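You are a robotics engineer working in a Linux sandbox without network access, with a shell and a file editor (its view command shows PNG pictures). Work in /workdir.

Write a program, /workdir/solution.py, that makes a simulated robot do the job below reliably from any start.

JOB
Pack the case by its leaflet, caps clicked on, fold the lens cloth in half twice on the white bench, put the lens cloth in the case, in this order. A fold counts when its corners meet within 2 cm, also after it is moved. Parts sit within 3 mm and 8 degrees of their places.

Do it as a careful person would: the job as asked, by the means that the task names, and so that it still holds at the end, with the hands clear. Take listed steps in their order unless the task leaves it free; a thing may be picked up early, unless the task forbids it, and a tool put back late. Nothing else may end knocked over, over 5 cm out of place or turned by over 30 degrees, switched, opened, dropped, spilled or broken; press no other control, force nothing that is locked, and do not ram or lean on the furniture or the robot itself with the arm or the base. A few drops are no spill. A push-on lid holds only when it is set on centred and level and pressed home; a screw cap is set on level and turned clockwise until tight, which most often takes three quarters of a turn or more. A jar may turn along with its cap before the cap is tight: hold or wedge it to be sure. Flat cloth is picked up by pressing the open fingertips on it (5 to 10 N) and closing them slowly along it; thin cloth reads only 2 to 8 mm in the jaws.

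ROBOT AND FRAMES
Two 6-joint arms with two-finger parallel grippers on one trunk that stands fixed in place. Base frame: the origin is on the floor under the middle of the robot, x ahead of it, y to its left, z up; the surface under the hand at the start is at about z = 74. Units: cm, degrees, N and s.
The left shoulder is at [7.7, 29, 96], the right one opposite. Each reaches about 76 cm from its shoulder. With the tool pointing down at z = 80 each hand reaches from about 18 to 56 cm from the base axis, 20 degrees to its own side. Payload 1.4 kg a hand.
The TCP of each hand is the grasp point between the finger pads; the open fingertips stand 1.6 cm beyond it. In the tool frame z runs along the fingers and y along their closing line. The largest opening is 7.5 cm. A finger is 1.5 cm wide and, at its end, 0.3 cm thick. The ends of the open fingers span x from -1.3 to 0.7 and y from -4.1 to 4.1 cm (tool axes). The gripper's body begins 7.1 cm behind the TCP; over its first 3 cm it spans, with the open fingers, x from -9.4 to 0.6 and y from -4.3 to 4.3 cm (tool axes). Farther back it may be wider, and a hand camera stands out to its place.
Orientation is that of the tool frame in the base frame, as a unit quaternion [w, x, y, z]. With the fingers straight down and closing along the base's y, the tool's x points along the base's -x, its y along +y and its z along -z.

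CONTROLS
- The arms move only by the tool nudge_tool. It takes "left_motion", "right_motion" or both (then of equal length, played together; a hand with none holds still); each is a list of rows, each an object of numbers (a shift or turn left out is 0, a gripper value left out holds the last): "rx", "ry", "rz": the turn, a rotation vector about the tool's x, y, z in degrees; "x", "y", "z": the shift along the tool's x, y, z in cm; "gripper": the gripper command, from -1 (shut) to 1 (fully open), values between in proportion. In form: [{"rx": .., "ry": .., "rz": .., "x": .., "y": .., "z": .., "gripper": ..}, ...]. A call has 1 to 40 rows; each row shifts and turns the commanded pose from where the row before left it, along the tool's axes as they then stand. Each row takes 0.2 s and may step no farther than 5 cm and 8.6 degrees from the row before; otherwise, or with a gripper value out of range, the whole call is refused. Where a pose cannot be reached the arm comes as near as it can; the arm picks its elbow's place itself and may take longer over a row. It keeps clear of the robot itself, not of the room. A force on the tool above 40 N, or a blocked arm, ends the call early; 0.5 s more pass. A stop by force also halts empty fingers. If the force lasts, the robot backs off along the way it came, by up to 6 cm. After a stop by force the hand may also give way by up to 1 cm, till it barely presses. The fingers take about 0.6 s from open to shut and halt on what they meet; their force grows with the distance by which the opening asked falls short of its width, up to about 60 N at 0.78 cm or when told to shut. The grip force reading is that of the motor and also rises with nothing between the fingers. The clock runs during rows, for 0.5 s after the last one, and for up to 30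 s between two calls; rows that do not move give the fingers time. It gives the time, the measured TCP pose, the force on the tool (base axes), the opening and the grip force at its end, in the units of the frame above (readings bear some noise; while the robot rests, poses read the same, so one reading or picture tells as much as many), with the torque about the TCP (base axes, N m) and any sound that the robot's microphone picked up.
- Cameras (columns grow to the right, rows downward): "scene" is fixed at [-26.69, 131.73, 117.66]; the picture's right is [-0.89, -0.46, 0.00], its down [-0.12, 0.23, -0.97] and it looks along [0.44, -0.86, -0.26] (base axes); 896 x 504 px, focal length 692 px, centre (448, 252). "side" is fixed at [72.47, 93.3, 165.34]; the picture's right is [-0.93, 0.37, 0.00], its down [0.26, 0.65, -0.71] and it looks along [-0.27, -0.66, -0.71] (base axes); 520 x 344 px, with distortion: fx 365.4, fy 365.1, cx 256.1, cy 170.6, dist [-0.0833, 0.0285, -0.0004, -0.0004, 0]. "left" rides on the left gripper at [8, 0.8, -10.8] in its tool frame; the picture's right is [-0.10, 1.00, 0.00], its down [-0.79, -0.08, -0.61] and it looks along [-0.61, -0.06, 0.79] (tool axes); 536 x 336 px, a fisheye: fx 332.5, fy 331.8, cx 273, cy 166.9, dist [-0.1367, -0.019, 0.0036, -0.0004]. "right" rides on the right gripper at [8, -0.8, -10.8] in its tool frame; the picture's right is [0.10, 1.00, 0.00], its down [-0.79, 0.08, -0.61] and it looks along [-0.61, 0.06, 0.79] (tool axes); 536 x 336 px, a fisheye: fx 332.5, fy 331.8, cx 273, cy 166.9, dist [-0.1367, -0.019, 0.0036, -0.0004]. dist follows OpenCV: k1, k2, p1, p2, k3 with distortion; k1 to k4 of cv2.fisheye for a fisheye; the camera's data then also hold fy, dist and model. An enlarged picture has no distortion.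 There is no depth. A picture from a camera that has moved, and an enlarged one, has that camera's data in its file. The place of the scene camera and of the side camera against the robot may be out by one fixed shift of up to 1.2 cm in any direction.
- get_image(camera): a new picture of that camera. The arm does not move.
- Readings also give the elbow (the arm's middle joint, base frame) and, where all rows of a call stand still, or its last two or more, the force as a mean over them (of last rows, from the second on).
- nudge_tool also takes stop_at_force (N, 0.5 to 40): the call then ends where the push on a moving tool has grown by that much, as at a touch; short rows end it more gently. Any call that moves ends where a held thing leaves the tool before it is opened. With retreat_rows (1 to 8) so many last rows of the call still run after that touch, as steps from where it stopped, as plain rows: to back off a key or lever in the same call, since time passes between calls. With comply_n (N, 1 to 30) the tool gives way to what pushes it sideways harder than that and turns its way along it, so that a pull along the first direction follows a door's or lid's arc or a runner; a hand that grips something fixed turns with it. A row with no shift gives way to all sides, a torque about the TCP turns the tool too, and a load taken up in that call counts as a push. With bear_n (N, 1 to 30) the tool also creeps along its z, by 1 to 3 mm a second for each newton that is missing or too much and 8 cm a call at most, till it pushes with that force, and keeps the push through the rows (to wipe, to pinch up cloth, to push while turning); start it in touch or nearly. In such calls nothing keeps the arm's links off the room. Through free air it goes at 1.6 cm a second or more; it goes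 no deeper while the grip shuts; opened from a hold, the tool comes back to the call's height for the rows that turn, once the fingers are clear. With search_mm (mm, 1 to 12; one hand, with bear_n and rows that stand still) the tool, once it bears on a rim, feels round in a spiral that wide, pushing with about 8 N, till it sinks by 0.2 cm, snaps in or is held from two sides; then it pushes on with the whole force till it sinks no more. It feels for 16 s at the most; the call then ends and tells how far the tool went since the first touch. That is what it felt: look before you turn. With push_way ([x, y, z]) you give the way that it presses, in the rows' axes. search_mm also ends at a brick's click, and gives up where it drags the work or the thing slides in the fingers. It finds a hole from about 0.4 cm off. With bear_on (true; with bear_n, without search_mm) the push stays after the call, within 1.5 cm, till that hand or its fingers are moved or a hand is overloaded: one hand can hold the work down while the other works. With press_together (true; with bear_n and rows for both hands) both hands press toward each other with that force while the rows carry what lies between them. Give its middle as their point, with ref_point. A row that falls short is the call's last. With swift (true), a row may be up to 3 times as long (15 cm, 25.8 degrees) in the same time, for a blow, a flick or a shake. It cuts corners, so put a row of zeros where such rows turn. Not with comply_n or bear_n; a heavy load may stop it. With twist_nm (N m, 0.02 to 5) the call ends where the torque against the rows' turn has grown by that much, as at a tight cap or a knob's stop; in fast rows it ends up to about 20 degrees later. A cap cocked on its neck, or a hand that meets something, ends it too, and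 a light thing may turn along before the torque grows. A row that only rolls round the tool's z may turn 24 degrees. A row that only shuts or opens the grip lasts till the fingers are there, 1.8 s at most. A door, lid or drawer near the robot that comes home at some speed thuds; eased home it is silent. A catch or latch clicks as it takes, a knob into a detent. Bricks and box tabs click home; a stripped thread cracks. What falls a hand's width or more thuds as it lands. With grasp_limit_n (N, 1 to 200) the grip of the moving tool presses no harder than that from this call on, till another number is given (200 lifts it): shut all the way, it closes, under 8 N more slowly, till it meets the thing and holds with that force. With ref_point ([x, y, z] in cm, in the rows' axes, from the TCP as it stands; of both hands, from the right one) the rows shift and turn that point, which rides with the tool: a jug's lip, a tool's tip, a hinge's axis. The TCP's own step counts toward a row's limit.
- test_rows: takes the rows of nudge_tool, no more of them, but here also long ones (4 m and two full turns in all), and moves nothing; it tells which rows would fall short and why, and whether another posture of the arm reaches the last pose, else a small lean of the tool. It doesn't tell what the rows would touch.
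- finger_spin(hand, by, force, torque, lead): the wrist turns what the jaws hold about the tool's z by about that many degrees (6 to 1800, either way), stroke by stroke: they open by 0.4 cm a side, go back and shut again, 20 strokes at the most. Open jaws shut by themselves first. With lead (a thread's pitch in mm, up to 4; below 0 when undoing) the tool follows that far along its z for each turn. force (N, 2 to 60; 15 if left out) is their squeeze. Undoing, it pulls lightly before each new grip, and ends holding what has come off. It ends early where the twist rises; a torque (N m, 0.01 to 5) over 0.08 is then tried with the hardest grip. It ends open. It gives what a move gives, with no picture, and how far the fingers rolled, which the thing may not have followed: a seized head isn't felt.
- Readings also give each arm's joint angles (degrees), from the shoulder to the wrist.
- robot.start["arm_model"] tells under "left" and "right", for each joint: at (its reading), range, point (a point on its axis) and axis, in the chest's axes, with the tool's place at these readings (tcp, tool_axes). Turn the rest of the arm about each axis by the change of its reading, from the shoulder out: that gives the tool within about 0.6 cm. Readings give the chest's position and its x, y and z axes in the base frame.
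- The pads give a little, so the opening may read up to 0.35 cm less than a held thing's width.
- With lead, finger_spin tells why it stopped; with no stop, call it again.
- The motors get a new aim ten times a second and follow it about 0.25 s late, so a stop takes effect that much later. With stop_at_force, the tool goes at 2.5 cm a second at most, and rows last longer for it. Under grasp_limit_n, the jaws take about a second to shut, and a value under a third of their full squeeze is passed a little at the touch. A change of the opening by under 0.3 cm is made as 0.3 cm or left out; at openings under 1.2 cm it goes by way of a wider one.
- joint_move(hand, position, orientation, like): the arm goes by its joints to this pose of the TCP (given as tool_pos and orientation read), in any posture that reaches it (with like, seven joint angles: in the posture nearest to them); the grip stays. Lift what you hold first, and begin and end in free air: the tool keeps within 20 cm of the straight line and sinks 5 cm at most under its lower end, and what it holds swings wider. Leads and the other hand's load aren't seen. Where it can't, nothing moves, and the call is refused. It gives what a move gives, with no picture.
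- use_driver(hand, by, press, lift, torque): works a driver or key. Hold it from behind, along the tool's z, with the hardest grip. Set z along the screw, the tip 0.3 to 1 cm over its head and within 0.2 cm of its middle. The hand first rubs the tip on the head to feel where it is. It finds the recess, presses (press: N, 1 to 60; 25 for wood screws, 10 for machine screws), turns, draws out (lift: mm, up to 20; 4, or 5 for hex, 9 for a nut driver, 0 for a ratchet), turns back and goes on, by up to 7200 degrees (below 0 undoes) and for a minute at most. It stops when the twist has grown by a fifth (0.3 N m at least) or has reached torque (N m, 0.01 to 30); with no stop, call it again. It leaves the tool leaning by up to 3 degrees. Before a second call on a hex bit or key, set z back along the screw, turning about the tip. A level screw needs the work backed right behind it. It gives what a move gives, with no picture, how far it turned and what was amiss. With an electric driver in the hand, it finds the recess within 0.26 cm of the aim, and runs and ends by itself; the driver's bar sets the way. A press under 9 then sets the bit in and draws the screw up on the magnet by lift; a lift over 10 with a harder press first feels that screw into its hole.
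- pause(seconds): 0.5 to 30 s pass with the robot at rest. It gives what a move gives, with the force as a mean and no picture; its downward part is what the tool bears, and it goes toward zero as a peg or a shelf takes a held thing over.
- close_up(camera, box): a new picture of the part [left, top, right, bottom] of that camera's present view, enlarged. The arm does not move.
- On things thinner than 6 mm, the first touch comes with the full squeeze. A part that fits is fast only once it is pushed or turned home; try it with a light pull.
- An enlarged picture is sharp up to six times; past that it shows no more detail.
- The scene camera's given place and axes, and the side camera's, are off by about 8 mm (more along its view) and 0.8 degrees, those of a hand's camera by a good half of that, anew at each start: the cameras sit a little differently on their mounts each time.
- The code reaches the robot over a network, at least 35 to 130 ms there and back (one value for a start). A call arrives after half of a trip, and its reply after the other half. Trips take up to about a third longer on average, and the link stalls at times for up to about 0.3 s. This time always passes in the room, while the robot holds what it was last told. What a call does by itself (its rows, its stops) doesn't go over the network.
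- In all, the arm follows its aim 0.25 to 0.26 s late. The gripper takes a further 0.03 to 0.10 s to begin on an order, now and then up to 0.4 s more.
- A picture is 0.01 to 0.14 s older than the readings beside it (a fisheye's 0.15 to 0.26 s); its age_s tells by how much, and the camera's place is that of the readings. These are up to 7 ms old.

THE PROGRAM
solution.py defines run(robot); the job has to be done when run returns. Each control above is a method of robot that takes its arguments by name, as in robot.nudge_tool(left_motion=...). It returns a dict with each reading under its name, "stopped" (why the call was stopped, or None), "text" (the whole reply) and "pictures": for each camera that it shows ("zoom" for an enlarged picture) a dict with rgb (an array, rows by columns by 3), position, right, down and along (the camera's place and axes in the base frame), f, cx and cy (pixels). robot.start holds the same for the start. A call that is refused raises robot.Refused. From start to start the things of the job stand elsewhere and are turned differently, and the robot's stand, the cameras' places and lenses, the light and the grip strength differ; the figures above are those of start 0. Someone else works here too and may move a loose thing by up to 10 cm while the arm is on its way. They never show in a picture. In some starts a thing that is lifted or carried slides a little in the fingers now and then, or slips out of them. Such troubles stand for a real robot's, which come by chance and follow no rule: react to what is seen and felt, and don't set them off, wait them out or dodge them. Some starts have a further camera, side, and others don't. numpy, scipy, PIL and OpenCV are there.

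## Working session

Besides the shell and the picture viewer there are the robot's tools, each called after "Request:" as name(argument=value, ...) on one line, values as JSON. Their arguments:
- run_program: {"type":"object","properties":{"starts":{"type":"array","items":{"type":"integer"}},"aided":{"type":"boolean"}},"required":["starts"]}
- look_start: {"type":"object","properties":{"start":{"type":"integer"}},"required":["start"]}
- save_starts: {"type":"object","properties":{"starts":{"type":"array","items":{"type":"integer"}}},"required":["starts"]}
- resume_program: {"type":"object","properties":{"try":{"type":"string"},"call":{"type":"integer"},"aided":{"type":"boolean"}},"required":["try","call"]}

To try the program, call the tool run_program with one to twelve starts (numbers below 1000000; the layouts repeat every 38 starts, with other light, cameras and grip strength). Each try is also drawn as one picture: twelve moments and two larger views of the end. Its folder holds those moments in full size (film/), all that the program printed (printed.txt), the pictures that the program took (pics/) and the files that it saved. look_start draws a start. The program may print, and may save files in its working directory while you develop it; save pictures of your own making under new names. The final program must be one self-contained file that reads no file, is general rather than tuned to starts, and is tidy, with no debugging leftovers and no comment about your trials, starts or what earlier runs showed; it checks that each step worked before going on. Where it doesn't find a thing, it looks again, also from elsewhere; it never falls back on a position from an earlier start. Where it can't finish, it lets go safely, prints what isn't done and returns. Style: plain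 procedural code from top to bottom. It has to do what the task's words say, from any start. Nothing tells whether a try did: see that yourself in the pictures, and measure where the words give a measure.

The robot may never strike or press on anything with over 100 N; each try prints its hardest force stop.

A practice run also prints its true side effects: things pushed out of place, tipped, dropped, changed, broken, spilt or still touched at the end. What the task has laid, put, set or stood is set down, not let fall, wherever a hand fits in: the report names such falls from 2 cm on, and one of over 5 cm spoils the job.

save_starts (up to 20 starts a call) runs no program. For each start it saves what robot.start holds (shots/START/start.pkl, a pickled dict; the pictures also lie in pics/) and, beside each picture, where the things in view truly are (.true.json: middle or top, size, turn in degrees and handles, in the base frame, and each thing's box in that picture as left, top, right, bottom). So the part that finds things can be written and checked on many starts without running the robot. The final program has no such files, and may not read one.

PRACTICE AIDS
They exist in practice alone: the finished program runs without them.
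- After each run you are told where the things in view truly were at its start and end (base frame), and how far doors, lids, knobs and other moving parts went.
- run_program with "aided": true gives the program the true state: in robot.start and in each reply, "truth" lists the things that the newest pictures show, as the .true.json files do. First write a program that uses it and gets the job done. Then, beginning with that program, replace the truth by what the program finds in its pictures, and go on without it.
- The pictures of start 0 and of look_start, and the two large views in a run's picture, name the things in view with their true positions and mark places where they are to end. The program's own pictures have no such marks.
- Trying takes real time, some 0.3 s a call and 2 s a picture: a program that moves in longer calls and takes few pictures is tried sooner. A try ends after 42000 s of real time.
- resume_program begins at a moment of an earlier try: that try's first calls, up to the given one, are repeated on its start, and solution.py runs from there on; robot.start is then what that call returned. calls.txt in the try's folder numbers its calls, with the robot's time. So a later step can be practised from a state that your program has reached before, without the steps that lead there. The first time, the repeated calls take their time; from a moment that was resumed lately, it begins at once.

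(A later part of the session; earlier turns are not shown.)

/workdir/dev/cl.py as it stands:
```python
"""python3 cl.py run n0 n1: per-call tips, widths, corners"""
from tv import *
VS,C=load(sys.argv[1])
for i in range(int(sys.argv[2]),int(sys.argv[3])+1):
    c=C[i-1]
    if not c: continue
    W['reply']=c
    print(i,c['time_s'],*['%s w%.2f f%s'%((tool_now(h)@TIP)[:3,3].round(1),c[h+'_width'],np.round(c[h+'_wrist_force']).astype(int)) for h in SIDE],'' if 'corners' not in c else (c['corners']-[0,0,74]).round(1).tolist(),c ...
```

```bash
cd /workdir/dev; python3 f1.py 096 095 094 093; python3 stg.py 096; python3 cl.py 096_start2041 486 497;  python3 cl.py 096_start2021 462 478
```

```text
096:2016 pitch 15 25 in 1.5 1.0 off -0.1 0.3 L [ 1.8 -1.8] R [ 1.4 -2. ] w 1.29 1.33 0.17 0.17  | 0.6 -0.2 -0.3 -0.4
096:2021 pitch 14 24 in 1.8 0.9 off -0.3 -0.5 L [ 0.9 -2.7] R [ 2.3 -1.3] w 1.22 1.24 0.2 0.16 S | 0.7 -3.2 1.0 1.1
096:2028 pitch 14 34 in 2.0 0.3 off -0.8 -0.9 L [ 1.2 -2.3] R [ 1.4 -2.2] w 1.34 1.38 0.18 0.16  | -0.3 -0.3 -0.4 -0.5
096:2031 pitch 15 24 in 2.4 0.5 off -1.2 -0.5 L [ 1.3 -2.2] R [ 1.2 -1.8] w 1.22 1.23 0.19 0.17  | 1.0 -0.1 -0.2 -0.2
096:2033 pitch 14 25 in 1.4 1.2 off -0.9 0.2 L [ 1.7 -2.1] R [ 2.3 -1.9] w 1.3 1.32 0.15 0.17  | 0.7 -0.2 0.1 0.1
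096:2038 pitch 15 24 in 1.8 -0.2 off -0.6 -0.4 L [ 1.8 -1.6] R [ 1.2 -1.7] w 1.28 1.28 0.15 0.17  | 0.6 -0.0 -0.5 -0.5
096:2040 pitch 15 24 in 1.6 0.6 off -0.7 -0.6 L [ 1.6 -2. ] R [ 1.2 -2. ] w 1.23 1.29 0.17 0.17  | 0.9 -0.2 -0.2 -0.2
096:2041 pitch 14 25 in 2.1 0.7 off -1.0 -1.2 L [ 0.4 -0.6] R [ 1.4 -0.2] w 0.15 0.19 0.15 0.19  | 0.4 -2.1 0.2 0.2
096:2043 pitch 14 24 in 1.7 0.8 off -0.1 0.4 L [ 1.9 -2.1] R [ 1.2 -1.8] w 1.39 1.37 0.15 0.17  | 2.3 -0.1 -0.3 -0.0
096:2045 pitch 14 24 in 1.3 1.3 off -0.5 -0.4 L [ 1.4 -2.1] R [ 0.8 -2.3] w 1.34 1.31 0.16 0.18  | -0.1 -0.2 -0.6 -0.7
095:1391 pitch 14 34 in 2.5 0.1 off -1.1 -0.6 L [ 0.8 -2.8] R [ 0.8 -2.1] w 1.28 1.27 0.19 0.18  | 0.6 -0.3 -0.5 -0.4
095:1410 pitch 15 35 in 1.8 1.0 off -1.1 -0.8 L [ 1.4 -2.2] R [ 0.5 -2.5] w 1.22 1.34 0.17 0.22  | 0.9 -0.1 -0.2 -0.3
095:1411 pitch 14 25 in 1.5 1.3 off -0.4 -0.3 L [ 1.4 -2.8] R [ 1.4 -1.3] w 1.23 1.23 0.18 0.15  | 0.3 -1.3 -0.5 -0.6
095:1417 pitch 14 35 in 2.0 1.1 off -0.1 -0.6 L [ 1.3 -1.9] R [ 2.  -3.3] w 1.32 1.39 0.23 0.17  | 0.9 -2.2 0.4 0.5
095:1429 pitch 14 35 in 2.8 -0.0 off -1.3 -0.6 L [ 3.3 -2.3] R [ 1.  -1.9] w 1.27 1.33 0.16 0.16  | 0.9 -0.1 -0.9 -0.9
095:1436 pitch 5 35 in 1.7 0.5 off -0.9 0.1 L [ 2.  -1.7] R [ 1.3 -2.3] w 1.22 1.31 0.19 0.16  | -0.9 -0.2 -0.8 -0.8
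095:1448 pitch 14 34 in 1.7 1.0 off -0.8 -0.3 L [ 1.5 -2. ] R [ 0.7 -2.5] w 1.33 1.41 0.17 0.17  | 0.7 -0.0 -0.4 -0.3
095:1449 pitch 14 24 in 1.2 0.7 off -0.3 -0.2 L [ 1.6 -2. ] R [ 0.8 -2.4] w 1.25 1.27 0.15 0.17  | 0.2 0.1 -0.7 -0.7
095:1452 pitch 14 34 in 2.0 0.5 off -0.3 -0.6 L [ 1.7 -2. ] R [ 1.  -2.1] w 1.39 1.28 0.17 0.17  | -0.0 0.1 -0.7 -0.7
095:1455 pitch 14 35 in 1.5 1.3 off -0.2 -0.4 L [ 1.4 -2.1] R [ 0.8 -2.1] w 1.25 1.3 0.2 0.17  | 0.9 -0.0 -0.4 -0.3
095:1474 pitch 5 34 in 1.9 0.3 off 0.0 0.6 L [ 1.9 -2.4] R [ 1.4 -2. ] w 1.35 1.35 0.15 0.17  | -0.2 -0.2 -0.6 -0.7
094:1315 pitch 14 34 in 2.4 0.0 off -0.8 -0.0 L [ 1.2 -2.2] R [ 1.2 -1.9] w 1.22 1.27 0.18 0.18  | 0.6 -0.1 -0.4 -0.3
094:1334 pitch 14 35 in 1.8 0.9 off -1.1 -0.1 L [ 1.1 -2.4] R [ 1.1 -2. ] w 1.4 1.33 0.19 0.19  | 0.9 -0.1 -0.2 -0.3
094:1335 pitch 14 24 in 1.0 0.9 off -0.6 0.0 L [ 1.3 -2.3] R [ 0.9 -2.1] w 1.35 1.38 0.18 0.18  | 0.3 -0.1 -0.7 -0.7
094:1338 pitch 14 44 in 1.9 0.3 off -0.8 0.1 L [ 1.2 -2.5] R [ 1.1 -1.8] w 1.34 1.39 0.18 0.18  | -0.1 0.1 -0.7 -0.7
094:1341 pitch 14 35 in 1.0 1.6 off -0.0 0.1 L [ 1.5 -2.6] R [ 0.9 -2.1] w 1.3 1.33 0.17 0.17  | 0.5 -0.1 -0.5 -0.5
094:1353 pitch 14 35 in 2.8 -0.1 off -1.2 -0.5 L [ 1.2 -1.7] R [ 1. -2.] w 1.36 1.36 0.16 0.2  | -0.1 -0.1 -1.1 -1.0
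094:1360 pitch 5 35 in 1.9 0.4 off -0.8 0.0 L [ 1.7 -1.9] R [ 1.2 -2.5] w 1.39 1.33 0.19 0.17  | -0.3 -0.4 -0.5 -0.6
094:1372 pitch 14 34 in 1.9 0.8 off -1.0 -0.4 L [ 1.2 -2.6] R [ 0.8 -2.2] w 1.24 1.26 0.16 0.16  | 0.4 0.0 -0.7 -0.5
094:1373 pitch 14 34 in 0.6 1.3 off -0.5 -0.3 L [ 1.7 -1.8] R [ 0.7 -2.2] w 1.31 1.3 0.17 0.18  | 0.2 0.0 -0.6 -0.6
094:1376 pitch 14 44 in 1.8 0.6 off -0.5 0.3 L [ 1.1 -2.5] R [ 1.2 -1.5] w 1.28 1.24 0.2 0.16  | 0.4 0.1 -0.7 -0.7
094:1379 pitch 14 35 in 1.3 1.4 off -0.2 0.2 L [ 1.4 -2.5] R [ 1.  -2.1] w 1.32 1.2 0.18 0.18  | 0.0 -0.0 -0.7 -0.8
094:1398 pitch 5 34 in 1.6 0.5 off -0.9 0.2 L [ 1.8 -2.1] R [ 1.6 -2.2] w 1.31 1.31 0.16 0.16  | 0.1 -0.3 -0.5 -0.5
093:1037 pitch 14 35 in 1.2 1.9 off -1.6 -0.1 L [-0.1 -1.1] R [-0.6 -1.9] w 1.42 1.42 6.17 6.16  |
093:1087 pitch 14 35 in 2.8 -0.2 off -2.1 -1.1 L [-0.5 -0.9] R [ 0.5 -0.5] w 1.37 1.33 6.19 6.23  |
093:1125 pitch 14 34 in 2.9 0.7 off -0.9 -0.3 L [1.1 0.8] R [-0.9 -1.7] w 0.19 0.15 6.16 6.23  |
093:1144 pitch 15 34 in 2.2 1.6 off -1.2 0.5 L [ 2.9 -2.1] R [ 1.3 -3.8] w 1.41 1.37 1.25 1.25  |
093:1163 pitch 14 34 in 3.2 0.6 off -3.3 -0.2 L [ 1.8 -1.1] R [-1.  -0.9] w 0.61 0.68 6.16 6.19 S |
093:1182 pitch 14 35 in 2.4 1.3 off -1.4 -0.7 L [ 0.8 -1.7] R [ 0.8 -1.6] w 1.33 1.33 1.26 1.26  |
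093:1189 pitch 14 35 in 1.5 2.2 off -0.2 -2.3 L [-0.6 -1.1] R [ 1.1 -2.3] w 1.32 1.35 6.21 6.24  |
093:1201 pitch 14 34 in 2.8 -0.1 off -2.4 -1.5 L [-1.1 -1.8] R [-0.1 -1.2] w 1.25 1.27 6.17 6.2  |
093:1220 pitch 14 34 in 2.5 1.1 off -1.5 -1.9 L [ 2.8 -3.4] R [ 0.6 -1.5] w 0.33 0.18 1.28 1.28  |
093:1227 pitch 14 34 in 1.7 1.7 off -1.2 -1.6 L [1.1 0.5] R [-1.5 -1.9] w 1.39 1.25 6.24 6.17  |
096:2016 |st +.3 +.6 n -.2 |sh +.2 +.7 z 0.4 0.2 w 0.24 0.24 |wa +.3 +.7 |rel 03 +.4 +.9 12 +.5 -.3 P +.4 -.8 z 1.1 0.8 = 1.7
096:2020
096:2021 |st -.9 +.7 n -3.2 |sh -1.0 +.7 z 0.1 0.1 w 0.16 0.25 |wa -1.0 +.6 |rel 03 -.9 +.8 12 +1.9 -3.6 P +.9 -1.8 z 0.1 0.8 = 4.6
096:2024
096:2028 |st +.4 -.3 n -.3 |sh +.4 +.0 z 0.2 0.1 w 0.19 0.24 |wa +.4 +.0 |rel 03 +.6 -.1 12 +.6 -.5 P +.0 +.4 z 1.0 0.8 = 1.1
096:2031 |st +.2 +1.0 n -.1 |sh +.0 +1.0 z 0.2 0.1 w 0.19 0.27 |wa +.1 +1.0 |rel 03 +.1 +1.2 12 +.7 -.1 P +.6 -.7 z 1.2 1.0 = 1.9
096:2033 |st -.1 +.6 n -.2 |sh -.1 +.6 z 0.2 0.1 w 0.30 0.25 |wa -.2 +.7 |rel 03 -.2 +.8 12 +1.4 -.2 P -.8 -1.3 z 1.0 1.6 = 2.6
096:2038 |st +.5 +.6 n -.0 |sh +.4 +.6 z 0.3 0.1 w 0.27 0.26 |wa +.3 +.6 |rel 03 +.3 +.8 12 +.5 +.0 P +.2 -.2 z 1.0 1.2 = 1.2
096:2040 |st +.2 +.9 n -.2 |sh +.2 +.9 z 0.5 0.1 w 0.28 0.88 |wa -.1 +1.0 |rel 03 +.2 +1.1 12 +.6 +.1 P -.4 +.9 z 1.4 1.7 = 2.3
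096:2041 |st -.2 +.4 n -2.1 |sh -.2 +.3 z 1.5 0.1 w 0.15 0.65 |wa -.4 +.4 |rel 03 -.6 +.2 12 -4.9 -10.7 P -1.0 -5.8 z 0.2 0.6 = 11.8
096:2043
096:2045 |st +.6 -.1 n -.2 |sh +.6 +.1 z 0.2 0.1 w 0.19 0.26 |wa +.6 +.3 |rel 03 +1.0 +.5 12 +1.1 -.3 P +.4 -.6 z 1.1 0.6 = 1.8
486 616.0 [39.  38.  74.8] w4.29 f[0 1 3] [38.6 12.2 73.9] w4.29 f[-3 -3 10] [[25.4, 40.0, 0.1], [25.5, 11.9, 0.1], [53.8, 11.5, 0.1], [53.8, 39.7, 0.1]] 
487 617.2 [38.9 38.  73.9] w4.29 f[-2 -1  3] [38.6 12.2 73.9] w4.29 f[-3 -4  8] [[25.4, 40.0, 0.1], [25.5, 11.9, 0.1], [53.8, 11.5, 0.1], [53.7, 39.7, 0.1]] 
488 619.1 [38.7 38.  73.7] w3.99 f[-1  0 10] [38.6 12.2 73.9] w4.29 f[-2 -3  8] [[25.5, 40.1, 0.1], [25.4, 11.9, 0.1], [53.8, 11.6, 0.1], [53.5, 39.7, 0.1]] 
489 627.2 [38.6 38.  73.9] w2.05 f[0 0 0] [38.3 12.8 74.1] w1.98 f[1 0 0] [[26.3, 40.2, 0.1], [26.3, 12.0, 0.1], [53.0, 11.7, 0.1], [52.4, 39.9, 0.1]] STOP
490 628.0 [38.6 38.  73.9] w2.05 f[0 0 0] [38.2 12.7 74.1] w1.98 f[-2 -3  0] [[26.3, 40.2, 0.1], [26.2, 12.0, 0.1], [53.0, 11.7, 0.1], [52.4, 39.9, 0.1]] 
491 628.8 [38.6 38.  73.9] w2.05 f[-1  0  0] [38.2 12.7 74.1] w1.98 f[-2 -4  0] [[26.3, 40.2, 0.1], [26.2, 12.0, 0.1], [53.0, 11.7, 0.1], [52.4, 39.9, 0.1]] 
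492 630.2 [38.6 38.  73.9] w2.05 f[-2  1  0] [38.2 12.6 74. ] w1.98 f[-1 -3  2] [[26.3, 40.2, 0.1], [26.2, 12.0, 0.1], [53.0, 11.7, 0.1], [52.4, 39.9, 0.1]] 
493 631.7 [38.6 38.  73.9] w2.05 f[-2  0  1] [38.2 12.6 74. ] w1.98 f[-2 -2  2] [[26.3, 40.2, 0.1], [26.2, 12.0, 0.1], [53.0, 11.7, 0.1], [52.4, 39.9, 0.1]] 
494 637.5 [38.6 38.  73.9] w0.15 f[ 0 -1  0] [38.2 12.6 74.1] w0.19 f[-3 -3  2] [[26.7, 40.0, 0.1], [27.5, 11.8, 0.1], [52.8, 11.9, 0.1], [51.8, 40.1, 0.1]] 
495 638.9 [38.6 38.  73.9] w0.15 f[0 0 1] [38.3 12.7 74.1] w0.19 f[-2 -3  0] [[26.7, 40.0, 0.1], [27.6, 11.8, 0.1], [52.8, 11.9, 0.1], [51.8, 40.1, 0.1]] 
496 640.3 [38.6 38.  73.9] w0.15 f[ 0  0 -1] [38.3 12.7 74.1] w0.19 f[-3 -3 -1] [[26.7, 40.0, 0.1], [27.6, 11.8, 0.1], [52.8, 11.9, 0.1], [51.8, 40.1, 0.1]] 
497 641.3 [38.7 38.  75.5] w0.15 f[ 0 -1 -2] [38.3 12.6 74.9] w0.19 f[-3 -2 -3] [[27.2, 40.1, 0.1], [27.6, 11.9, 0.1], [52.7, 12.0, 0.1], [51.6, 40.1, 0.1]] 
462 574.6 [53.  24.9 73.8] w4.30 f[-1  1  2] [48.2 -0.  74. ] w4.28 f[ 0 -1 10] [[39.1, 29.1, 0.1], [34.8, 1.3, 0.1], [62.7, -3.5, 0.1], [67.0, 24.3, 0.1]] 
463 576.1 [52.7 24.9 73.5] w4.00 f[ 0  1 10] [48.2 -0.  74. ] w4.28 f[0 0 8] [[39.1, 29.1, 0.1], [34.8, 1.3, 0.1], [62.7, -3.5, 0.1], [66.9, 24.4, 0.1]] 
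464 580.3 [52.5 25.  73.7] w1.22 f[ 3 -1 -1] [48.   0.4 74.3] w1.24 f[0 0 0] [[40.4, 29.2, 0.1], [35.4, 1.5, 0.1], [62.3, -2.8, 0.1], [65.3, 25.2, 0.1]] STOP
465 581.1 [52.5 25.  73.7] w1.22 f[ 2 -1  0] [48.   0.4 74.3] w1.24 f[0 0 0] [[40.4, 29.2, 0.1], [35.4, 1.5, 0.1], [62.3, -2.8, 0.1], [65.3, 25.2, 0.1]] 
466 582.0 [52.5 25.  73.7] w1.22 f[-2  1  0] [48.   0.4 74.3] w1.24 f[-1 -1  0] [[40.4, 29.2, 0.1], [35.4, 1.5, 0.1], [62.3, -2.8, 0.1], [65.3, 25.2, 0.1]] 
467 583.4 [52.5 25.  73.7] w1.22 f[-3  1  0] [47.8  0.3 74.2] w1.24 f[-3 -2  2] [[40.4, 29.2, 0.1], [35.4, 1.5, 0.1], [62.3, -2.8, 0.1], [65.3, 25.2, 0.1]] 
468 584.8 [52.5 25.  73.6] w1.22 f[1 0 1] [47.8  0.3 74.2] w1.24 f[-2 -3  1] [[40.4, 29.2, 0.1], [35.4, 1.5, 0.1], [62.3, -2.8, 0.1], [65.3, 25.2, 0.1]] 
469 586.1 [52.5 25.  73.6] w0.20 f[-1  0  2] [47.8  0.3 74.2] w0.00 f[1 0 2] [[40.4, 29.3, 0.1], [35.3, 1.6, 0.1], [62.8, -2.4, 0.1], [64.6, 25.6, 0.1]] 
470 587.5 [52.5 25.  73.6] w0.20 f[ 0 -1  2] [47.8  0.4 74.4] w0.00 f[-3 -2 -1] [[40.4, 29.3, 0.1], [35.3, 1.6, 0.1], [62.8, -2.4, 0.1], [64.6, 25.6, 0.1]] 
471 589.0 [52.5 25.  73.7] w0.20 f[-2  0  0] [47.8  0.4 74.4] w0.00 f[-3 -2  0] [[40.4, 29.3, 0.1], [35.3, 1.6, 0.1], [62.8, -2.4, 0.1], [64.6, 25.6, 0.1]] 
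472 590.0 [52.2 25.  74.7] w0.20 f[ 0  0 -3] [47.8  0.4 75.7] w0.00 f[ 4  2 -2] [[40.2, 29.3, 0.1], [35.3, 1.6, 0.1], [62.9, -2.1, 0.1], [64.2, 26.0, 0.1]] 
473 591.1 [52.2 25.  74.7] w0.20 f[ 0  0 -2] [47.9  0.3 77.6] w0.00 f[ 3  2 -4] [[40.2, 29.3, 0.1], [35.3, 1.6, 0.1], [62.9, -2.1, 0.1], [64.2, 26.0, 0.1]] 
474 592.1 [52.2 25.  74.7] w0.20 f[ 0  0 -3] [48.4  0.1 75.1] w4.61 f[2 2 1] [[40.2, 29.3, 0.1], [35.3, 1.6, 0.1], [62.9, -2.1, 0.1], [64.2, 26.0, 0.1]] 
475 593.0 [52.2 25.  74.7] w0.20 f[ 0  0 -2] [48.3  0.  75. ] w4.61 f[-3 -2  2] [[40.2, 29.3, 0.1], [35.3, 1.6, 0.1], [62.9, -2.1, 0.1], [64.2, 26.0, 0.1]] 
476 593.8 [52.2 25.  74.7] w0.20 f[ 1  0 -2] [48.2 -0.1 74.6] w4.61 f[-6 -4  1] [[40.2, 29.3, 0.1], [35.3, 1.6, 0.1], [62.9, -2.1, 0.1], [64.2, 26.0, 0.1]] 
477 594.9 [52.2 25.  74.7] w0.20 f[ 1  0 -3] [48.3  0.  74.2] w4.61 f[-2 -1  4] [[40.2, 29.3, 0.1], [35.4, 1.5, 0.1], [62.9, -2.1, 0.1], [64.2, 26.0, 0.1]] 
478 596.3 [52.2 25.  74.7] w0.20 f[ 1  0 -2] [48.2 -0.1 74. ] w4.59 f[-2 -2  9] [[40.2, 29.3, 0.1], [35.4, 1.5, 0.1], [62.9, -2.1, 0.1], [64.2, 26.0, 0.1]] 
```

```bash
cd /workdir/dev; cat un.py; python3 un.py 096 095; for s in 2016 2033 2040; do echo == $s;  sed -n '/STAGE STRIP/,$p' ../runs/096_start$s/log.txt | cut -c1-170 | grep -v "^cost look"; done
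```

```text
import sys,glob,numpy as np
from stg import rows,f
for r in sys.argv[1:]:
  for d in sorted(glob.glob('/workdir/runs/%s_*'%r)):
    try: R=rows(d+'/log.txt');sh=R['shut2'][-1];L=R['laid2'][0];R['rel2']
    except Exception: continue
    if sh[2][1]>.9 or sh[1][0]-sh[1][3]>1.8: continue
    s=d.split('/')[-1].replace('_start',':')
    b=(L[0][0]+L[0][3])/2;bv=(L[1][0]+L[1][3])/2
    s+=' w %.2f %.2f tip %s z %.1f ends %s z %.1f %.1f'%(L[4],L[5],f(L[6][0]-b),L[6][2],f(L[0][1]-b,L[0][2]-b),L[2][1],L[2][2])
    for t,k in(('stroked2',0),('borne2',0),('opened2',0),('rel2',0)):
        if t in R: u,v,z,m=R[t][k][:4];s+=' |%s %s b%s'%(t[0],f((u[1]+u[2])/2-b),f((u[0]+u[3])/2-b))
    s+=' z %.1f %.1f Pv %s>%s = %.1f'%(z[1],z[2],f((L[1][1]+L[1][2])/2-bv),f((v[1]+v[2]-v[0]-v[3])/2),m)
    print(s)
096:2016 w 0.24 0.24 tip -3.0 z 0.8 ends -3.0 -3.0 z 1.3 1.1 |s +.8 b+.1 |b +.5 b+.0 |o +.4 b+.0 |r +.3 b+.0 z 1.1 0.8 Pv -.9>-.8 = 1.7
096:2021 w 0.16 0.25 tip -2.8 z 0.7 ends -5.1 -2.9 z 2.4 1.0 |s +1.0 b+.1 |b +.8 b+.0 |o +.9 b-.0 |r +.9 b+.0 z 0.1 0.8 Pv -2.0>-1.8 = 4.6
096:2028 w 0.19 0.24 tip -3.8 z 0.7 ends -3.5 -3.4 z 1.4 1.2 |s +.1 b+.0 |b +.1 b+.0 |o +.2 b+.0 |r +.0 b+.0 z 1.0 0.8 Pv -.1>+.4 = 1.1
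096:2031 w 0.17 0.27 tip -4.1 z 0.9 ends -3.2 -3.1 z 1.2 1.0 |s +.6 b-.2 |b +.5 b-.2 |o +.7 b-.2 |r +.3 b-.2 z 1.2 1.0 Pv -1.1>-.7 = 1.9
096:2033 w 0.30 0.25 tip -4.1 z 0.8 ends -3.5 -3.5 z 1.3 1.1 |s -.5 b-.4 |b -1.1 b-.4 |o -1.2 b-.4 |r -1.3 b-.5 z 1.0 1.6 Pv -.8>-1.3 = 2.6
096:2038 w 0.27 0.26 tip -3.9 z 1.0 ends -3.2 -3.2 z 1.5 1.2 |s -.1 b-.5 |b -.2 b-.5 |o -.3 b-.6 |r -.4 b-.6 z 1.0 1.2 Pv -.5>-.2 = 1.2
096:2040 w 0.28 0.88 tip -3.3 z 0.9 ends -3.1 -3.0 z 1.1 0.8 |s +.1 b+.2 |b +.6 b+.7 |o +.1 b+.6 |r +.2 b+.6 z 1.4 1.7 Pv -.1>+.9 = 2.3
096:2045 w 0.19 0.26 tip -3.1 z 0.6 ends -3.0 -2.9 z 1.2 1.1 |s +.8 b+.0 |b +.7 b+.0 |o +.8 b+.2 |r +.7 b+.2 z 1.1 0.6 Pv -0.9>-.6 = 1.8
095:1410 w 0.25 0.39 tip -4.2 z 0.7 ends -3.5 -3.4 z 1.7 1.4 |s +.4 b+.0 |b +.3 b+.0 |o +.3 b+.0 |r +.2 b+.0 z 1.1 1.0 Pv -.6>-.3 = 1.6
095:1417 w 0.17 0.73 tip -3.2 z 0.8 ends -3.8 -3.2 z 0.5 1.1 |s +.8 b-.1 |b +.8 b-.1 |o +.8 b-.3 |r +.9 b-.3 z 0.9 0.8 Pv -1.0>-.6 = 3.6
095:1448 w 0.24 0.39 tip -3.8 z 0.7 ends -3.2 -3.1 z 1.5 1.2 |s +.3 b+.1 |b +.2 b+.1 |o +.3 b+.2 |r +.1 b+.1 z 1.1 0.9 Pv -.1>+.2 = 1.4
095:1452 w 0.14 0.41 tip -4.0 z 0.8 ends -3.5 -3.5 z 1.4 1.2 |s +.4 b+.0 |b +.1 b-.1 |o +.1 b-.1 |r +.1 b-.1 z 0.9 1.1 Pv -.2>-.5 = 1.1
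095:1455 w 0.45 0.25 tip -3.2 z 0.6 ends -3.2 -3.2 z 1.3 0.8 |s +.1 b-.1 |b +.2 b+.1 |o +.3 b+.1 |r -.1 b+.1 z 1.1 1.4 Pv +.1>+.3 = 1.5
095:1474 w 0.20 0.25 tip -3.0 z 0.7 ends -3.2 -3.2 z 1.4 1.2 |s +.0 b-.2 |b +.0 b-.2 |o +.1 b-.2 |r +.1 b-.2 z 0.7 0.5 Pv -.5>-.0 = 0.9
== 2016
STAGE STRIP call 496 660.1 1128 (array([42.07, 25.88]), 99.91275024414062, 14.161298751831055, 28.198562622070312)
strip   u [28.4  0.4  0.  28.1] v [ 0.2 -0.2  0.  -0.4] z [0.2 0.2 0.1 0.1] max 28.4 w 7.49 7.49 [ 3.8 -6.9 17.2] 496
cost fold the strip 0.5
aim right [29.4  16.47] [29.66 16.16]
aim left [26.96 30.42] [26.89 29.7 ]
landed2 u [28.4  0.4  0.  28.1] v [ 0.2 -0.2  0.  -0.4] z [0.2 0.2 0.1 0.1] max 28.4 w 4.69 4.69 [ 1.2 -0.5  0. ] 510
shut2   u [27.9  2.9  2.9 27.7] v [ 0.1 -0.4 -0.  -0.6] z [0.2 0.4 0.2 0.1] max 25.0 w 0.24 0.24 [ 2.8 -0.7  0. ] 516
aim behind 0.0
lifted2 u [27.9  3.8  3.8 27.7] v [ 0.1 -0.5 -0.1 -0.6] z [0.2 4.6 4.4 0.1] max 24.5 w 0.24 0.24 [ 3.8 -0.7  4.1] 518
way2    u [14.8 -0.5 -0.5 14.5] v [ 1.2 -0.6 -0.2  0.5] z [ 0.2 10.8 10.6  0.1] max 18.7 w 0.24 0.24 [-0.4 -0.8 10.2] 520
aim far [41.71 34.32] [41.19 33.82] 1.1
aim far [41.19 33.82] [41.5  33.52] 1.1
aim far [41.5  33.52] [41.55 33.53] 1.1
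aim far [41.55 33.53] None 1.1
laid2   u [15.1 11.8 11.8 14.5] v [ 1.3 -0.2  0.2  0.5] z [0.2 1.3 1.1 0.1] max 3.8 w 0.24 0.24 [11.8 -0.2  0.8] 535
stroked2 u [15.1 15.7 15.4 14.7] v [2.  0.4 0.5 1.2] z [0.1 0.5 0.5 0. ] max 1.7 w 3.43 3.36 [15.9 -0.   0.2] 537
stroked2 u [15.  15.2 14.8 14.6] v [2.2 0.7 1.  1.3] z [0.2 1.3 0.9 0.1] max 1.8 w 3.43 3.36 [15.8 -0.   2.4] 538
borne2  u [15.  15.7 15.  14.6] v [2.2 0.7 1.1 1.3] z [0.1 0.2 0.2 0. ] max 1.6 w 3.43 3.36 [12.   0.1  0.1] 542
nipped2 u [14.6 15.  13.8 14.3] v [2.2 0.8 1.1 1.4] z [0.1 1.1 0.2 0. ] max 1.7 w 1.85 3.36 [12.   0.1  0.1] 543
opened2 u [15.  15.7 14.7 14.6] v [2.2 0.7 1.  1.3] z [0.1 0.6 0.3 0. ] max 1.7 w 3.36 3.36 [11.9 -0.   0.2] 545
rel2    u [15.  15.4 14.9 14.6] v [2.2 0.8 1.1 1.3] z [0.2 1.1 0.8 0.1] max 1.7 w 3.36 3.36 [12.2 -0.1  7. ] 546
STAGE PACKET call 551 751.5 1331 (array([37.62, 25.14]), 110.09522819519043, 14.216742515563965, 13.730001449584961)
cost bring the cloth to the case 0.2
drag left [34.52 18.44] 245.09522819519043 [-114.9   15. ] 32 75
nipped  u [ 0.3  0.5  0.  -0.3] v [ 0.9 -0.4  0.   0.3] z [0.2 1.2 0.8 0.1] max 1.7 w 0.21 7.49 [-11.  -10.9  -0.1] 566
dragged u [ 0.2  0.6  0.  -0.4] v [ 1.3 -0.4  0.   0.7] z [0.2 1.1 0.8 0.1] max 2.0 w 0.21 7.49 [-10.7 -10.4   1.9] 567
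dragged u [ 0.3  0.6  0.  -0.4] v [ 1.2 -0.5  0.   0.7] z [0.2 1.1 0.8 0.1] max 1.9 w 0.21 7.49 [-10.9 -10.6   1.4] 568
dragged u [ 0.4  0.5  0.  -0.3] v [ 1.2 -0.5  0.   0.6] z [0.2 1.1 0.8 0.1] max 1.9 w 0.21 7.49 [-10.   -9.8   1.4] 569
dragged u [ 0.4  0.6  0.  -0.3] v [ 1.3 -0.4  0.   0.7] z [0.2 1.1 0.8 0.1] max 2.0 w 0.21 7.49 [-10.7 -10.5   1.6] 570
dragged u [ 0.4  0.6  0.  -0.3] v [ 1.3 -0.4  0.   0.7] z [0.2 1.1 0.8 0.1] max 2.0 w 0.21 7.49 [-10.9 -10.6   1.5] 571
dragged u [ 0.4  0.5  0.  -0.3] v [ 1.1 -0.5  0.   0.7] z [0.2 1.1 0.8 0.1] max 1.8 w 0.21 7.49 [-11.  -10.8   1.8] 572
left    u [ 0.5  0.6  0.  -0.2] v [ 1.2 -0.4  0.   0.6] z [0.2 1.1 0.8 0.1] max 1.9 w 4.55 7.49 [-10.8 -10.7   6.9] 575
aim bay [-21.46   1.52] (315.881404876709, 14.168010711669922, 13.493619918823242)
cost bring the cloth to the case -2.0
drag right [ 26.73 -26.16] 270.881404876709 [-89.12  15.  ] 44 44
nipped  u [ 0.4  0.6  0.  -0.4] v [ 1.1 -0.6  0.   0.6] z [0.2 1.1 0.8 0.1] max 1.9 w 7.46 0.21 [-10.8 -10.7  -0.2] 590
dragged u [ 0.3  0.6  0.  -0.3] v [ 1.3 -0.4  0.   0.8] z [0.2 1.1 0.8 0.1] max 1.9 w 7.46 0.21 [-10.6 -10.3   1.4] 591
dragged u [ 0.4  0.5  0.  -0.3] v [ 1.3 -0.5  0.   0.7] z [0.2 1.1 0.8 0.1] max 2.0 w 7.46 0.21 [-10.6 -10.4   1.4] 592
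dragged u [ 0.4  0.5  0.  -0.2] v [ 1.3 -0.5  0.   0.8] z [0.2 1.1 0.8 0.1] max 2.0 w 7.46 0.21 [-10.4 -10.1   1.3] 593
dragged u [ 0.5  0.6  0.  -0.1] v [ 1.2 -0.5  0.   0.7] z [0.2 1.1 0.8 0.1] max 1.9 w 7.46 0.21 [-10.1 -10.    1.6] 594
dragged u [ 0.5  0.5  0.  -0.1] v [ 1.1 -0.6  0.   0.7] z [0.2 1.1 0.8 0.1] max 1.9 w 7.46 0.21 [-9.8 -9.7  3.4] 595
dragged u [ 0.5  0.6  0.  -0.1] v [ 1.2 -0.5  0.   0.7] z [0.2 1.1 0.8 0.1] max 1.9 w 7.46 0.21 [-10.4 -10.3   3.6] 596
dragged u [-0.2  0.2  0.  -0.1] v [ 1.3 -0.8  0.   1. ] z [2.6 2.7 2.1 1.5] max 2.2 w 7.46 0.21 [-10.6 -10.2   3.6] 597
dragged u [ 0.4  0.7  0.  -0.2] v [ 1.5 -0.6  0.   1.1] z [0.7 1.6 1.3 0.6] max 2.3 w 7.46 0.21 [-10.8 -10.5   3.5] 598
left    u [ 0.4  0.7  0.  -0.1] v [ 1.6 -0.5  0.   1.1] z [0.7 1.6 1.3 0.6] max 2.3 w 7.46 4.55 [-10.3 -10.1   7. ] 601
aim bay [-0.43  0.74] (440.9605178833008, 14.644767761230469, 13.578631401062012)
END 606 902.4 1602
end     u [-1.  -0.4  0.  -0.3] v [-1.3  0.7  0.  -1.1] z [0.7 1.6 1.3 0.6] max 2.3 w 7.46 7.49 [-17.2 -17.1  27.1] 606
== 2033
STAGE STRIP call 466 627.0 1092 (array([39.99, 19.79]), 109.93253707885742, 14.461451530456543, 27.81131362915039)
strip   u [28.  -0.1  0.  28.1] v [ 0.2 -0.2  0.  -0.4] z [0.2 0.1 0.1 0.1] max 28.2 w 7.5 7.47 [ 26.2 -17.7  16.9] 466
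cost fold the strip 0.4
aim right [29.38  8.25] [29.79  8.45]
aim left [24.45 21.84] [24.62 21.96]
landed2 u [28.  -0.1  0.  28.1] v [ 0.2 -0.2  0.  -0.4] z [0.2 0.1 0.1 0.1] max 28.2 w 4.67 4.67 [ 0.6  0.  -0.2] 482
shut2   u [27.5  2.2  2.3 27.6] v [ 0.5 -0.9 -0.1 -0.1] z [0.2 0.2 0.1 0.1] max 25.4 w 0.3 0.25 [ 1.7 -0.2 -0.2] 488
aim behind 0.0
lifted2 u [27.5  3.1  3.1 27.6] v [ 0.5 -1.  -0.2 -0.1] z [0.2 4.4 4.2 0.1] max 24.9 w 0.3 0.25 [ 2.6 -0.3  3.9] 490
way2    u [13.  -1.2 -1.1 13.2] v [ 3.3 -1.2 -0.5  2.6] z [ 0.2 11.2 11.   0.1] max 18.5 w 0.3 0.25 [-1.3 -0.5 10.5] 492
aim far [37.93 28.11] [35.62 29.35] 1.1
aim far [35.62 29.35] [35.71 29.38] 1.1
aim far [35.71 29.38] [35.86 29.28] 1.1
aim far [35.86 29.28] None 1.1
laid2   u [13.2  9.7  9.7 13.2] v [3.4 1.8 2.6 2.6] z [0.2 1.3 1.1 0.1] max 4.0 w 0.3 0.25 [9.1 2.4 0.8] 504
stroked2 u [12.7 13.1 12.3 12.8] v [4.2 3.4 3.8 3.4] z [0.1 0.3 0.4 0. ] max 0.9 w 3.38 3.4 [13.4  2.3 -0.1] 506
stroked2 u [12.6 12.8 11.8 12.8] v [4.3 3.3 3.8 3.5] z [0.2 1.3 1.4 0.1] max 1.6 w 3.38 3.4 [13.5  2.3  2.5] 507
borne2  u [12.7 12.9 11.2 12.8] v [4.3 2.4 2.8 3.5] z [0.2 0.1 1.5 0. ] max 2.5 w 3.38 3.4 [ 9.7  2.4 -0.2] 511
nipped2 u [11.7 12.  10.7 12.2] v [4.2 2.4 2.4 3.5] z [0.2 0.1 2.5 0. ] max 3.1 w 1.85 3.4 [ 9.6  2.5 -0.3] 512
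opened2 u [12.7 12.9 11.  12.8] v [4.3 2.4 2.7 3.4] z [0.2 0.2 1.8 0. ] max 2.8 w 3.35 3.4 [ 9.7  2.3 -0.2] 514
rel2    u [12.6 12.6 11.2 12.8] v [4.3 2.5 2.7 3.5] z [0.2 1.  1.6 0.1] max 2.6 w 3.38 3.4 [10.   2.3  7.1] 515
STAGE PACKET call 520 729.9 1330 (array([34.51, 19.58]), 128.65980911254883, 14.60981273651123, 13.985116958618164)
cost bring the cloth to the case 0.1
drag right [33.67 12.02] 263.6598091125488 [83.66 25.  ] 33 74
nipped  u [2.9 2.  0.  2.6] v [ 0.6 -0.9  0.  -0.2] z [0.2 1.  1.8 0.1] max 3.4 w 7.5 0.38 [ -9.3 -11.3   0.2] 533
dragged u [3.  2.1 0.  2.7] v [ 0.7 -0.9  0.  -0. ] z [0.2 0.9 1.8 0.1] max 3.4 w 7.5 0.38 [ -9.3 -11.3   1.4] 534
dragged u [3.  2.2 0.  2.6] v [ 0.6 -0.9  0.  -0.1] z [0.2 0.9 1.8 0.1] max 3.4 w 7.5 0.38 [ -9.5 -11.6   1.5] 535
dragged u [3.  2.1 0.  2.6] v [ 0.5 -0.9  0.  -0.2] z [0.2 0.9 1.7 0.1] max 3.4 w 7.5 0.35 [ -9.3 -11.4   1.4] 536
dragged u [3.1 2.2 0.  2.7] v [ 0.6 -0.9  0.  -0.2] z [0.2 0.9 1.7 0.1] max 3.5 w 7.5 0.35 [ -9.4 -11.5   1.6] 537
dragged u [3.  2.2 0.  2.8] v [ 0.6 -0.9  0.  -0.1] z [0.2 0.9 1.7 0.1] max 3.4 w 7.5 0.35 [ -9.3 -11.4   1.6] 538
dragged u [3.  2.2 0.  2.7] v [ 0.6 -0.9  0.  -0.2] z [0.2 0.9 1.8 0.1] max 3.5 w 7.5 0.35 [ -9.4 -11.5   1.4] 539
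left    u [2.8 1.9 0.  2.5] v [ 0.9 -0.7  0.   0.1] z [0.2 0.9 1.6 0.1] max 3.3 w 7.5 4.55 [ -9.3 -11.    6.7] 542
aim bay [-21.5   -1.07] (313.4925651550293, 13.767452239990234, 14.172038078308105)
cost bring the cloth to the case -2.0
drag right [ 26.41 -34.1 ] 268.4925651550293 [-91.51  15.  ] 43 43
nipped  u [2.9 1.8 0.  2.5] v [ 0.5 -0.9  0.  -0.2] z [0.2 0.9 1.6 0.1] max 3.3 w 7.5 0.17 [ -9.6 -11.6  -0.2] 561
dragged u [2.8 1.8 0.  2.5] v [ 0.6 -0.9  0.  -0.1] z [0.2 0.9 1.6 0.1] max 3.2 w 7.5 0.17 [ -9.6 -11.4   1.4] 562
dragged u [2.8 1.8 0.  2.5] v [ 0.6 -0.9  0.  -0.1] z [0.2 0.9 1.6 0.1] max 3.2 w 7.5 0.17 [ -9.6 -11.5   1.4] 563
dragged u [2.8 1.7 0.  2.4] v [ 0.4 -1.1  0.  -0.3] z [0.2 0.9 1.6 0.1] max 3.1 w 7.5 0.17 [ -9.4 -11.3   1.6] 564
dragged u [2.7 1.5 0.  2.3] v [ 0.3 -1.1  0.  -0.4] z [0.2 0.9 1.6 0.1] max 3.0 w 7.5 0.17 [ -9.1 -11.    1.5] 565
dragged u [2.6 1.6 0.  2.2] v [ 0.6 -1.   0.  -0.3] z [0.2 0.9 1.6 0.1] max 3.0 w 7.5 0.17 [ -8.8 -10.6   3.6] 566
dragged u [2.1 1.2 0.  1.6] v [ 0.3 -1.   0.  -0.6] z [0.2 0.8 1.4 0.1] max 2.4 w 7.5 0.17 [ -9.8 -11.3   3.5] 567
dragged u [1.6 1.  0.  1.4] v [ 0.4 -0.8  0.  -0.2] z [2.2 1.7 2.1 0.7] max 2.0 w 7.5 0.17 [-10.  -11.1   3.6] 568
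dragged u [2.1 1.1 0.  1.4] v [ 0.7 -0.8  0.  -0.1] z [0.8 1.5 2.  0.6] max 2.5 w 7.5 0.17 [ -9.9 -11.1   3.8] 569
left    u [2.3 1.2 0.  1.6] v [ 0.7 -0.8  0.  -0.1] z [0.8 1.5 2.1 0.6] max 2.8 w 7.5 4.6 [ -9.6 -10.9   7.4] 572
aim bay [0.13 0.12] (442.87498474121094, 14.167107582092285, 14.353158950805664)
END 577 881.3 1650
end     u [-2.4 -1.1  0.  -1.6] v [-0.3  1.   0.   0.4] z [0.8 1.5 2.1 0.6] max 2.8 w 7.5 7.5 [-15.  -13.4  27.2] 577
== 2040
STAGE STRIP call 463 604.6 1079 (array([40.22, 12.11]), 108.79988288879395, 14.127755165100098, 28.664873123168945)
strip   u [28.3  0.2  0.  28.1] v [ 0.4 -0.2  0.  -0.5] z [0.2 0.2 0.1 0.1] max 28.3 w 7.46 7.46 [12.  -2.2 16. ] 463
cost fold the strip 0.3
aim right [28.93  0.81] [28.56  0.63]
aim left [24.37 14.18] [24.79 13.9 ]
   ! 476 stopped in row 3 (left hand): the force on the tool passed its limit at 40 N (the readings are from after the stop); the commanded pose is now the measured one s
landed2 u [28.3  0.2  0.  28.1] v [ 0.4 -0.2  0.  -0.5] z [0.2 0.2 0.1 0.1] max 28.3 w 4.65 4.65 [ 0.8 -1.1  0.3] 478
shut2   u [28.3  3.1  3.1 28.1] v [ 0.5 -0.5 -0.1 -0.4] z [0.2 0.5 0.1 0.1] max 25.2 w 0.28 0.03 [ 2.7 -1.2  0.3] 484
aim right [28.93  0.81] None
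landed2 u [28.3  3.1  3.1 28.1] v [ 0.5 -0.5 -0.1 -0.4] z [0.2 0.5 0.1 0.1] max 25.2 w 0.28 4.72 [ 2.7 -1.2  0.3] 500
shut2   u [28.3  3.1  3.1 28.1] v [ 0.5 -0.5 -0.1 -0.4] z [0.2 0.5 0.1 0.1] max 25.2 w 0.28 0.88 [ 2.7 -1.2  0.3] 504
aim behind 0.0
lifted2 u [28.2  3.8  3.8 28.1] v [ 0.6 -0.6 -0.1 -0.4] z [0.2 4.5 4.2 0.1] max 24.8 w 0.28 0.88 [ 3.6 -1.2  4.5] 506
way2    u [15.  -0.3 -0.3 15.1] v [ 2.5 -0.5 -0.1  1.5] z [ 0.2 10.4 10.1  0.1] max 18.6 w 0.28 0.88 [-0.4 -1.3 10.3] 508
aim far [38.78 20.46] [38.89 21.39] 1.2
aim far [38.89 21.39] [39.   21.38] 1.2
aim far [39.   21.38] [38.59 21.66] 1.2
aim far [38.59 21.66] None 1.2
laid2   u [15.4 12.2 12.3 15.2] v [2.6 1.7 2.2 1.5] z [0.1 1.1 0.8 0.1] max 3.4 w 0.28 0.88 [12.   1.1  0.9] 523
stroked2 u [15.6 15.5 15.3 15.4] v [2.3 2.5 2.6 1.2] z [0.  1.2 1.3 0. ] max 1.9 w 3.43 3.36 [15.9  1.1  0. ] 525
stroked2 u [15.5 14.8 14.2 15.3] v [2.4 2.5 2.6 1.3] z [0.1 1.6 2.  0. ] max 2.6 w 3.43 3.36 [15.9  1.3  2.3] 526
borne2  u [16.1 16.  15.9 15.8] v [1.9 2.3 2.3 0.8] z [0.  1.  1.1 0. ] max 1.8 w 3.43 3.36 [12.4  0.9  0.1] 530
nipped2 u [15.5 15.5 14.9 15.3] v [1.9 2.2 2.4 0.8] z [0.  1.3 1.1 0. ] max 2.0 w 1.78 3.36 [12.5  0.9  0.1] 531
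opened2 u [16.  15.7 15.2 15.8] v [1.8 2.3 2.2 0.8] z [0.  1.3 1.5 0. ] max 2.1 w 3.39 3.36 [12.4  0.7  0.3] 533
rel2    u [16.  15.8 15.2 15.8] v [1.9 2.3 2.2 0.8] z [0.1 1.4 1.7 0. ] max 2.3 w 3.39 3.36 [12.4  1.3  6.9] 534
STAGE PACKET call 539 719.0 1328 (array([36.43, 12.34]), 112.38013648986816, 14.26765251159668, 14.26765251159668)
cost bring the cloth to the case 0.2
drag left [33.51  5.34] 247.38013648986816 [-112.62   25.  ] 25 75
nipped  u [0.9 0.6 0.  0.5] v [-0.6 -0.1  0.  -1.5] z [0.1 1.5 1.8 0. ] max 2.4 w 0.24 7.49 [-11.5 -12.5  -0.2] 550
dragged u [0.9 0.7 0.  0.5] v [-0.5 -0.2  0.  -1.5] z [0.1 1.5 1.7 0. ] max 2.3 w 0.24 7.49 [-11.2 -12.2   1.4] 551
   ! 552 None left hand out of reach, approached as far as the arm can: row 10 (row 10: the arm would meet the robot's body; short by 0.3 cm and 0.0 degrees)
dragged u [0.9 0.7 0.  0.6] v [-0.5 -0.1  0.  -1.5] z [0.1 1.5 1.7 0. ] max 2.3 w 0.24 7.49 [-11.5 -12.6   1.3] 553
   ! 554 None left hand out of reach, approached as far as the arm can: row 3 (row 3: the arm would meet the robot's body; short by 0.4 cm and 2.0 degrees)
dragged u [1.  0.7 0.  0.5] v [-0.6 -0.1  0.  -1.5] z [0.1 1.5 1.7 0. ] max 2.3 w 0.24 7.49 [-11.6 -12.7   1.6] 555
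dragged u [0.9 0.7 0.  0.6] v [-0.6 -0.2  0.  -1.5] z [0.1 1.5 1.7 0. ] max 2.4 w 0.24 7.49 [-11.5 -12.6   1.2] 556
dragged u [0.9 0.6 0.  0.5] v [-0.5 -0.2  0.  -1.5] z [0.1 1.5 1.7 0. ] max 2.3 w 0.24 7.49 [-11.4 -12.4   1.7] 557
left    u [1.  0.6 0.  0.5] v [-0.5 -0.2  0.  -1.5] z [0.1 1.5 1.7 0. ] max 2.4 w 4.62 7.49 [-11.  -12.1   6.3] 560
aim bay [-19.36  15.72] (306.8698959350586, 14.80000114440918, 13.65000057220459)
cost bring the cloth to the case -1.9
drag right [ 26.83 -27.82] 261.8698959350586 [-98.13  15.  ] 52 52
   ! 579 stopped in row 6 (right hand): the held thing left the tool; the commanded pose is now the measured one stopped in row 6 (right hand): the held thing left the to
nipped  u [1.1 0.7 0.  0.7] v [-0.7 -0.3  0.  -1.7] z [0.1 1.6 1.8 0.1] max 2.5 w 7.49 0.35 [ -9.6 -10.9   0.1] 583
dragged u [1.2 0.9 0.  0.8] v [-0.7 -0.3  0.  -1.6] z [0.1 1.6 1.8 0.1] max 2.5 w 7.49 0.35 [ -9.2 -10.6   1.6] 584
dragged u [1.2 0.9 0.  0.8] v [-0.7 -0.3  0.  -1.7] z [0.1 1.6 1.8 0.1] max 2.5 w 7.49 0.35 [ -9.2 -10.6   1.6] 585
dragged u [1.2 0.8 0.  0.7] v [-0.7 -0.2  0.  -1.7] z [0.1 1.6 1.8 0.1] max 2.5 w 7.49 0.35 [ -9.5 -10.8   1.5] 586
dragged u [1.2 0.8 0.  0.7] v [-0.8 -0.3  0.  -1.7] z [0.1 1.6 1.8 0.1] max 2.5 w 7.49 0.35 [ -9.1 -10.4   1.7] 587
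dragged u [1.2 0.8 0.  0.7] v [-0.8 -0.4  0.  -1.8] z [0.1 1.5 1.8 0.1] max 2.6 w 7.49 0.35 [-8.3 -9.7  2.1] 588
dragged u [1.2 0.9 0.  0.7] v [-1.  -0.5  0.  -1.9] z [0.1 1.5 1.7 0.1] max 2.6 w 7.49 0.35 [-7.8 -9.3  3. ] 589
dragged u [1.6 1.  0.  1.2] v [-0.8 -0.5  0.  -1.8] z [0.1 1.6 1.8 0.1] max 2.7 w 7.49 0.35 [-7.2 -8.9  4.1] 590
dragged u [ 0.4  0.4  0.  -0. ] v [-1.5 -0.7  0.  -2.5] z [0.1 1.1 1.9 0.1] max 3.0 w 7.49 0.35 [ -8.8 -10.1   3.8] 591
dragged u [2.1 1.3 0.  2. ] v [-1.2 -0.6  0.  -2.3] z [0.7 2.  2.2 0.6] max 3.4 w 7.49 0.35 [-7.4 -9.7  3.9] 592
left    u [1.5 1.1 0.  1.2] v [-1.4 -0.8  0.  -2.7] z [0.6 2.  2.2 0.6] max 3.4 w 7.49 4.58 [-5.8 -8.   8. ] 595
aim bay [-0.19  1.  ] (441.8698959350586, 13.67749309539795, 13.07645034790039)
END 600 859.1 1614
PACK OK
end     u [-2.  -1.3  0.  -2.3] v [0.6 0.3 0.  1.9] z [0.6 2.  2.2 0.6] max 3.4 w 7.49 7.49 [-12.6 -10.6  27.4] 600
```

```bash
cd /workdir/dev; grep -n "OPT = \|^VAR" p8_v*.py z*.py | cut -c1-260; cat queue.txt | head -20; grep -ln "squeeze'\]\[hand\]=[0-9]\{1,2\}\b" x*.py y*.py e*.py; ls ../runs | sed 's/_.*//' | uniq -c | awk '{printf "%s:%s ",$2,$1}'; python3 -c "import mujoco" 2>&1; which gcc g++ cc; python3 -c "import numba" 2>&1
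```

```text
p8_v10.py:11:OPT = dict(tilt=4.5, lead=1.3, out=.9, hook=3.3, side=1.0, endz=.8, inl=2.0, dip=2.7, nip=1.4, tuck=1.4, reopen=1)
p8_v11.py:11:OPT = dict(tilt=4.5, lead=1.3, out=.9, hook=3.2, side=.6, ease=1.5, easew=1.25, endz=.8, inl=1.1, dip=2.7, nip=1.4, tuck=1.4, reopen=1)
p8_v5.py:12:OPT = dict(crease=.7, upper=.65, slack=.3)
p8_v6.py:11:OPT = dict(gape=5.0, out=.7, hook=0.0, side=0.0, pull=None, endz=.8, stroke=4.5, squeeze=200, inl=1.1, open=4.5)
p8_v7.py:11:OPT = dict(gape=4.7, out=.9, hook=3.2, side=.4, endz=.8, inl=2.0, lead=1.3, dip=2.7)
p8_v8.py:11:OPT = dict(tilt=4.5, gape=4.7, out=.9, hook=3.4, side=1.0, endz=.8, inl=2.0, lead=1.3, dip=2.7, nip=1.4, reopen=1)
p8_v9.py:11:OPT = dict(tilt=3.8, tilt2=2.8, force=3, bite=3.7, hook=3.3, side=1.0, endz=.8, inl=2.0, dip=2.7, nip=1.4, tuck=1.4, tbite=3.9, reopen=1)
z4.py:12:VAR={}
056_start46 OPT['pull']=4003:1 004:1 005:1 006:1 007:1 008:4 009:2 010:2 011:6 012:1 013:1 014:8 015:3 016:1 017:2 018:2 019:2 020:4 021:1 022:4 023:4 024:4 025:4 026:4 027:1 028:1 029:1 030:1 031:1 032:6 033:10 034:1 035:1 036:1 037:6 038:1 039:1 040:1 041:1 042:1 043:1 044:5 045:7 046:4 047:6 048:8 049:1 050:1 051:1 052:1 053:1 054:7 055:1 056:7 057:1 058:1 059:1 060:1 061:1 062:1 063:1 064:1 065:1 066:1 067:1 068:6 069:7 070:12 071:12 072:1 073:1 074:12 075:1 076:1 077:12 078:12 079:6 080:5 081:5 082:4 083:8 084:1 085:1 086:6 087:8 088:6 089:1 090:6 091:12 092:12 093:10 094:12 095:12 096:12 Traceback (most recent call last):
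  File "<string>", line 1, in <module>
    import numba
ModuleNotFoundError: No module named 'numba'which: no gcc in (/usr/local/sbin:/usr/local/bin:/usr/sbin:/usr/bin:/sbin:/bin)
which: no g++ in (/usr/local/sbin:/usr/local/bin:/usr/sbin:/usr/bin:/sbin:/bin)
which: no cc in (/usr/local/sbin:/usr/local/bin:/usr/sbin:/usr/bin:/sbin:/bin)
```

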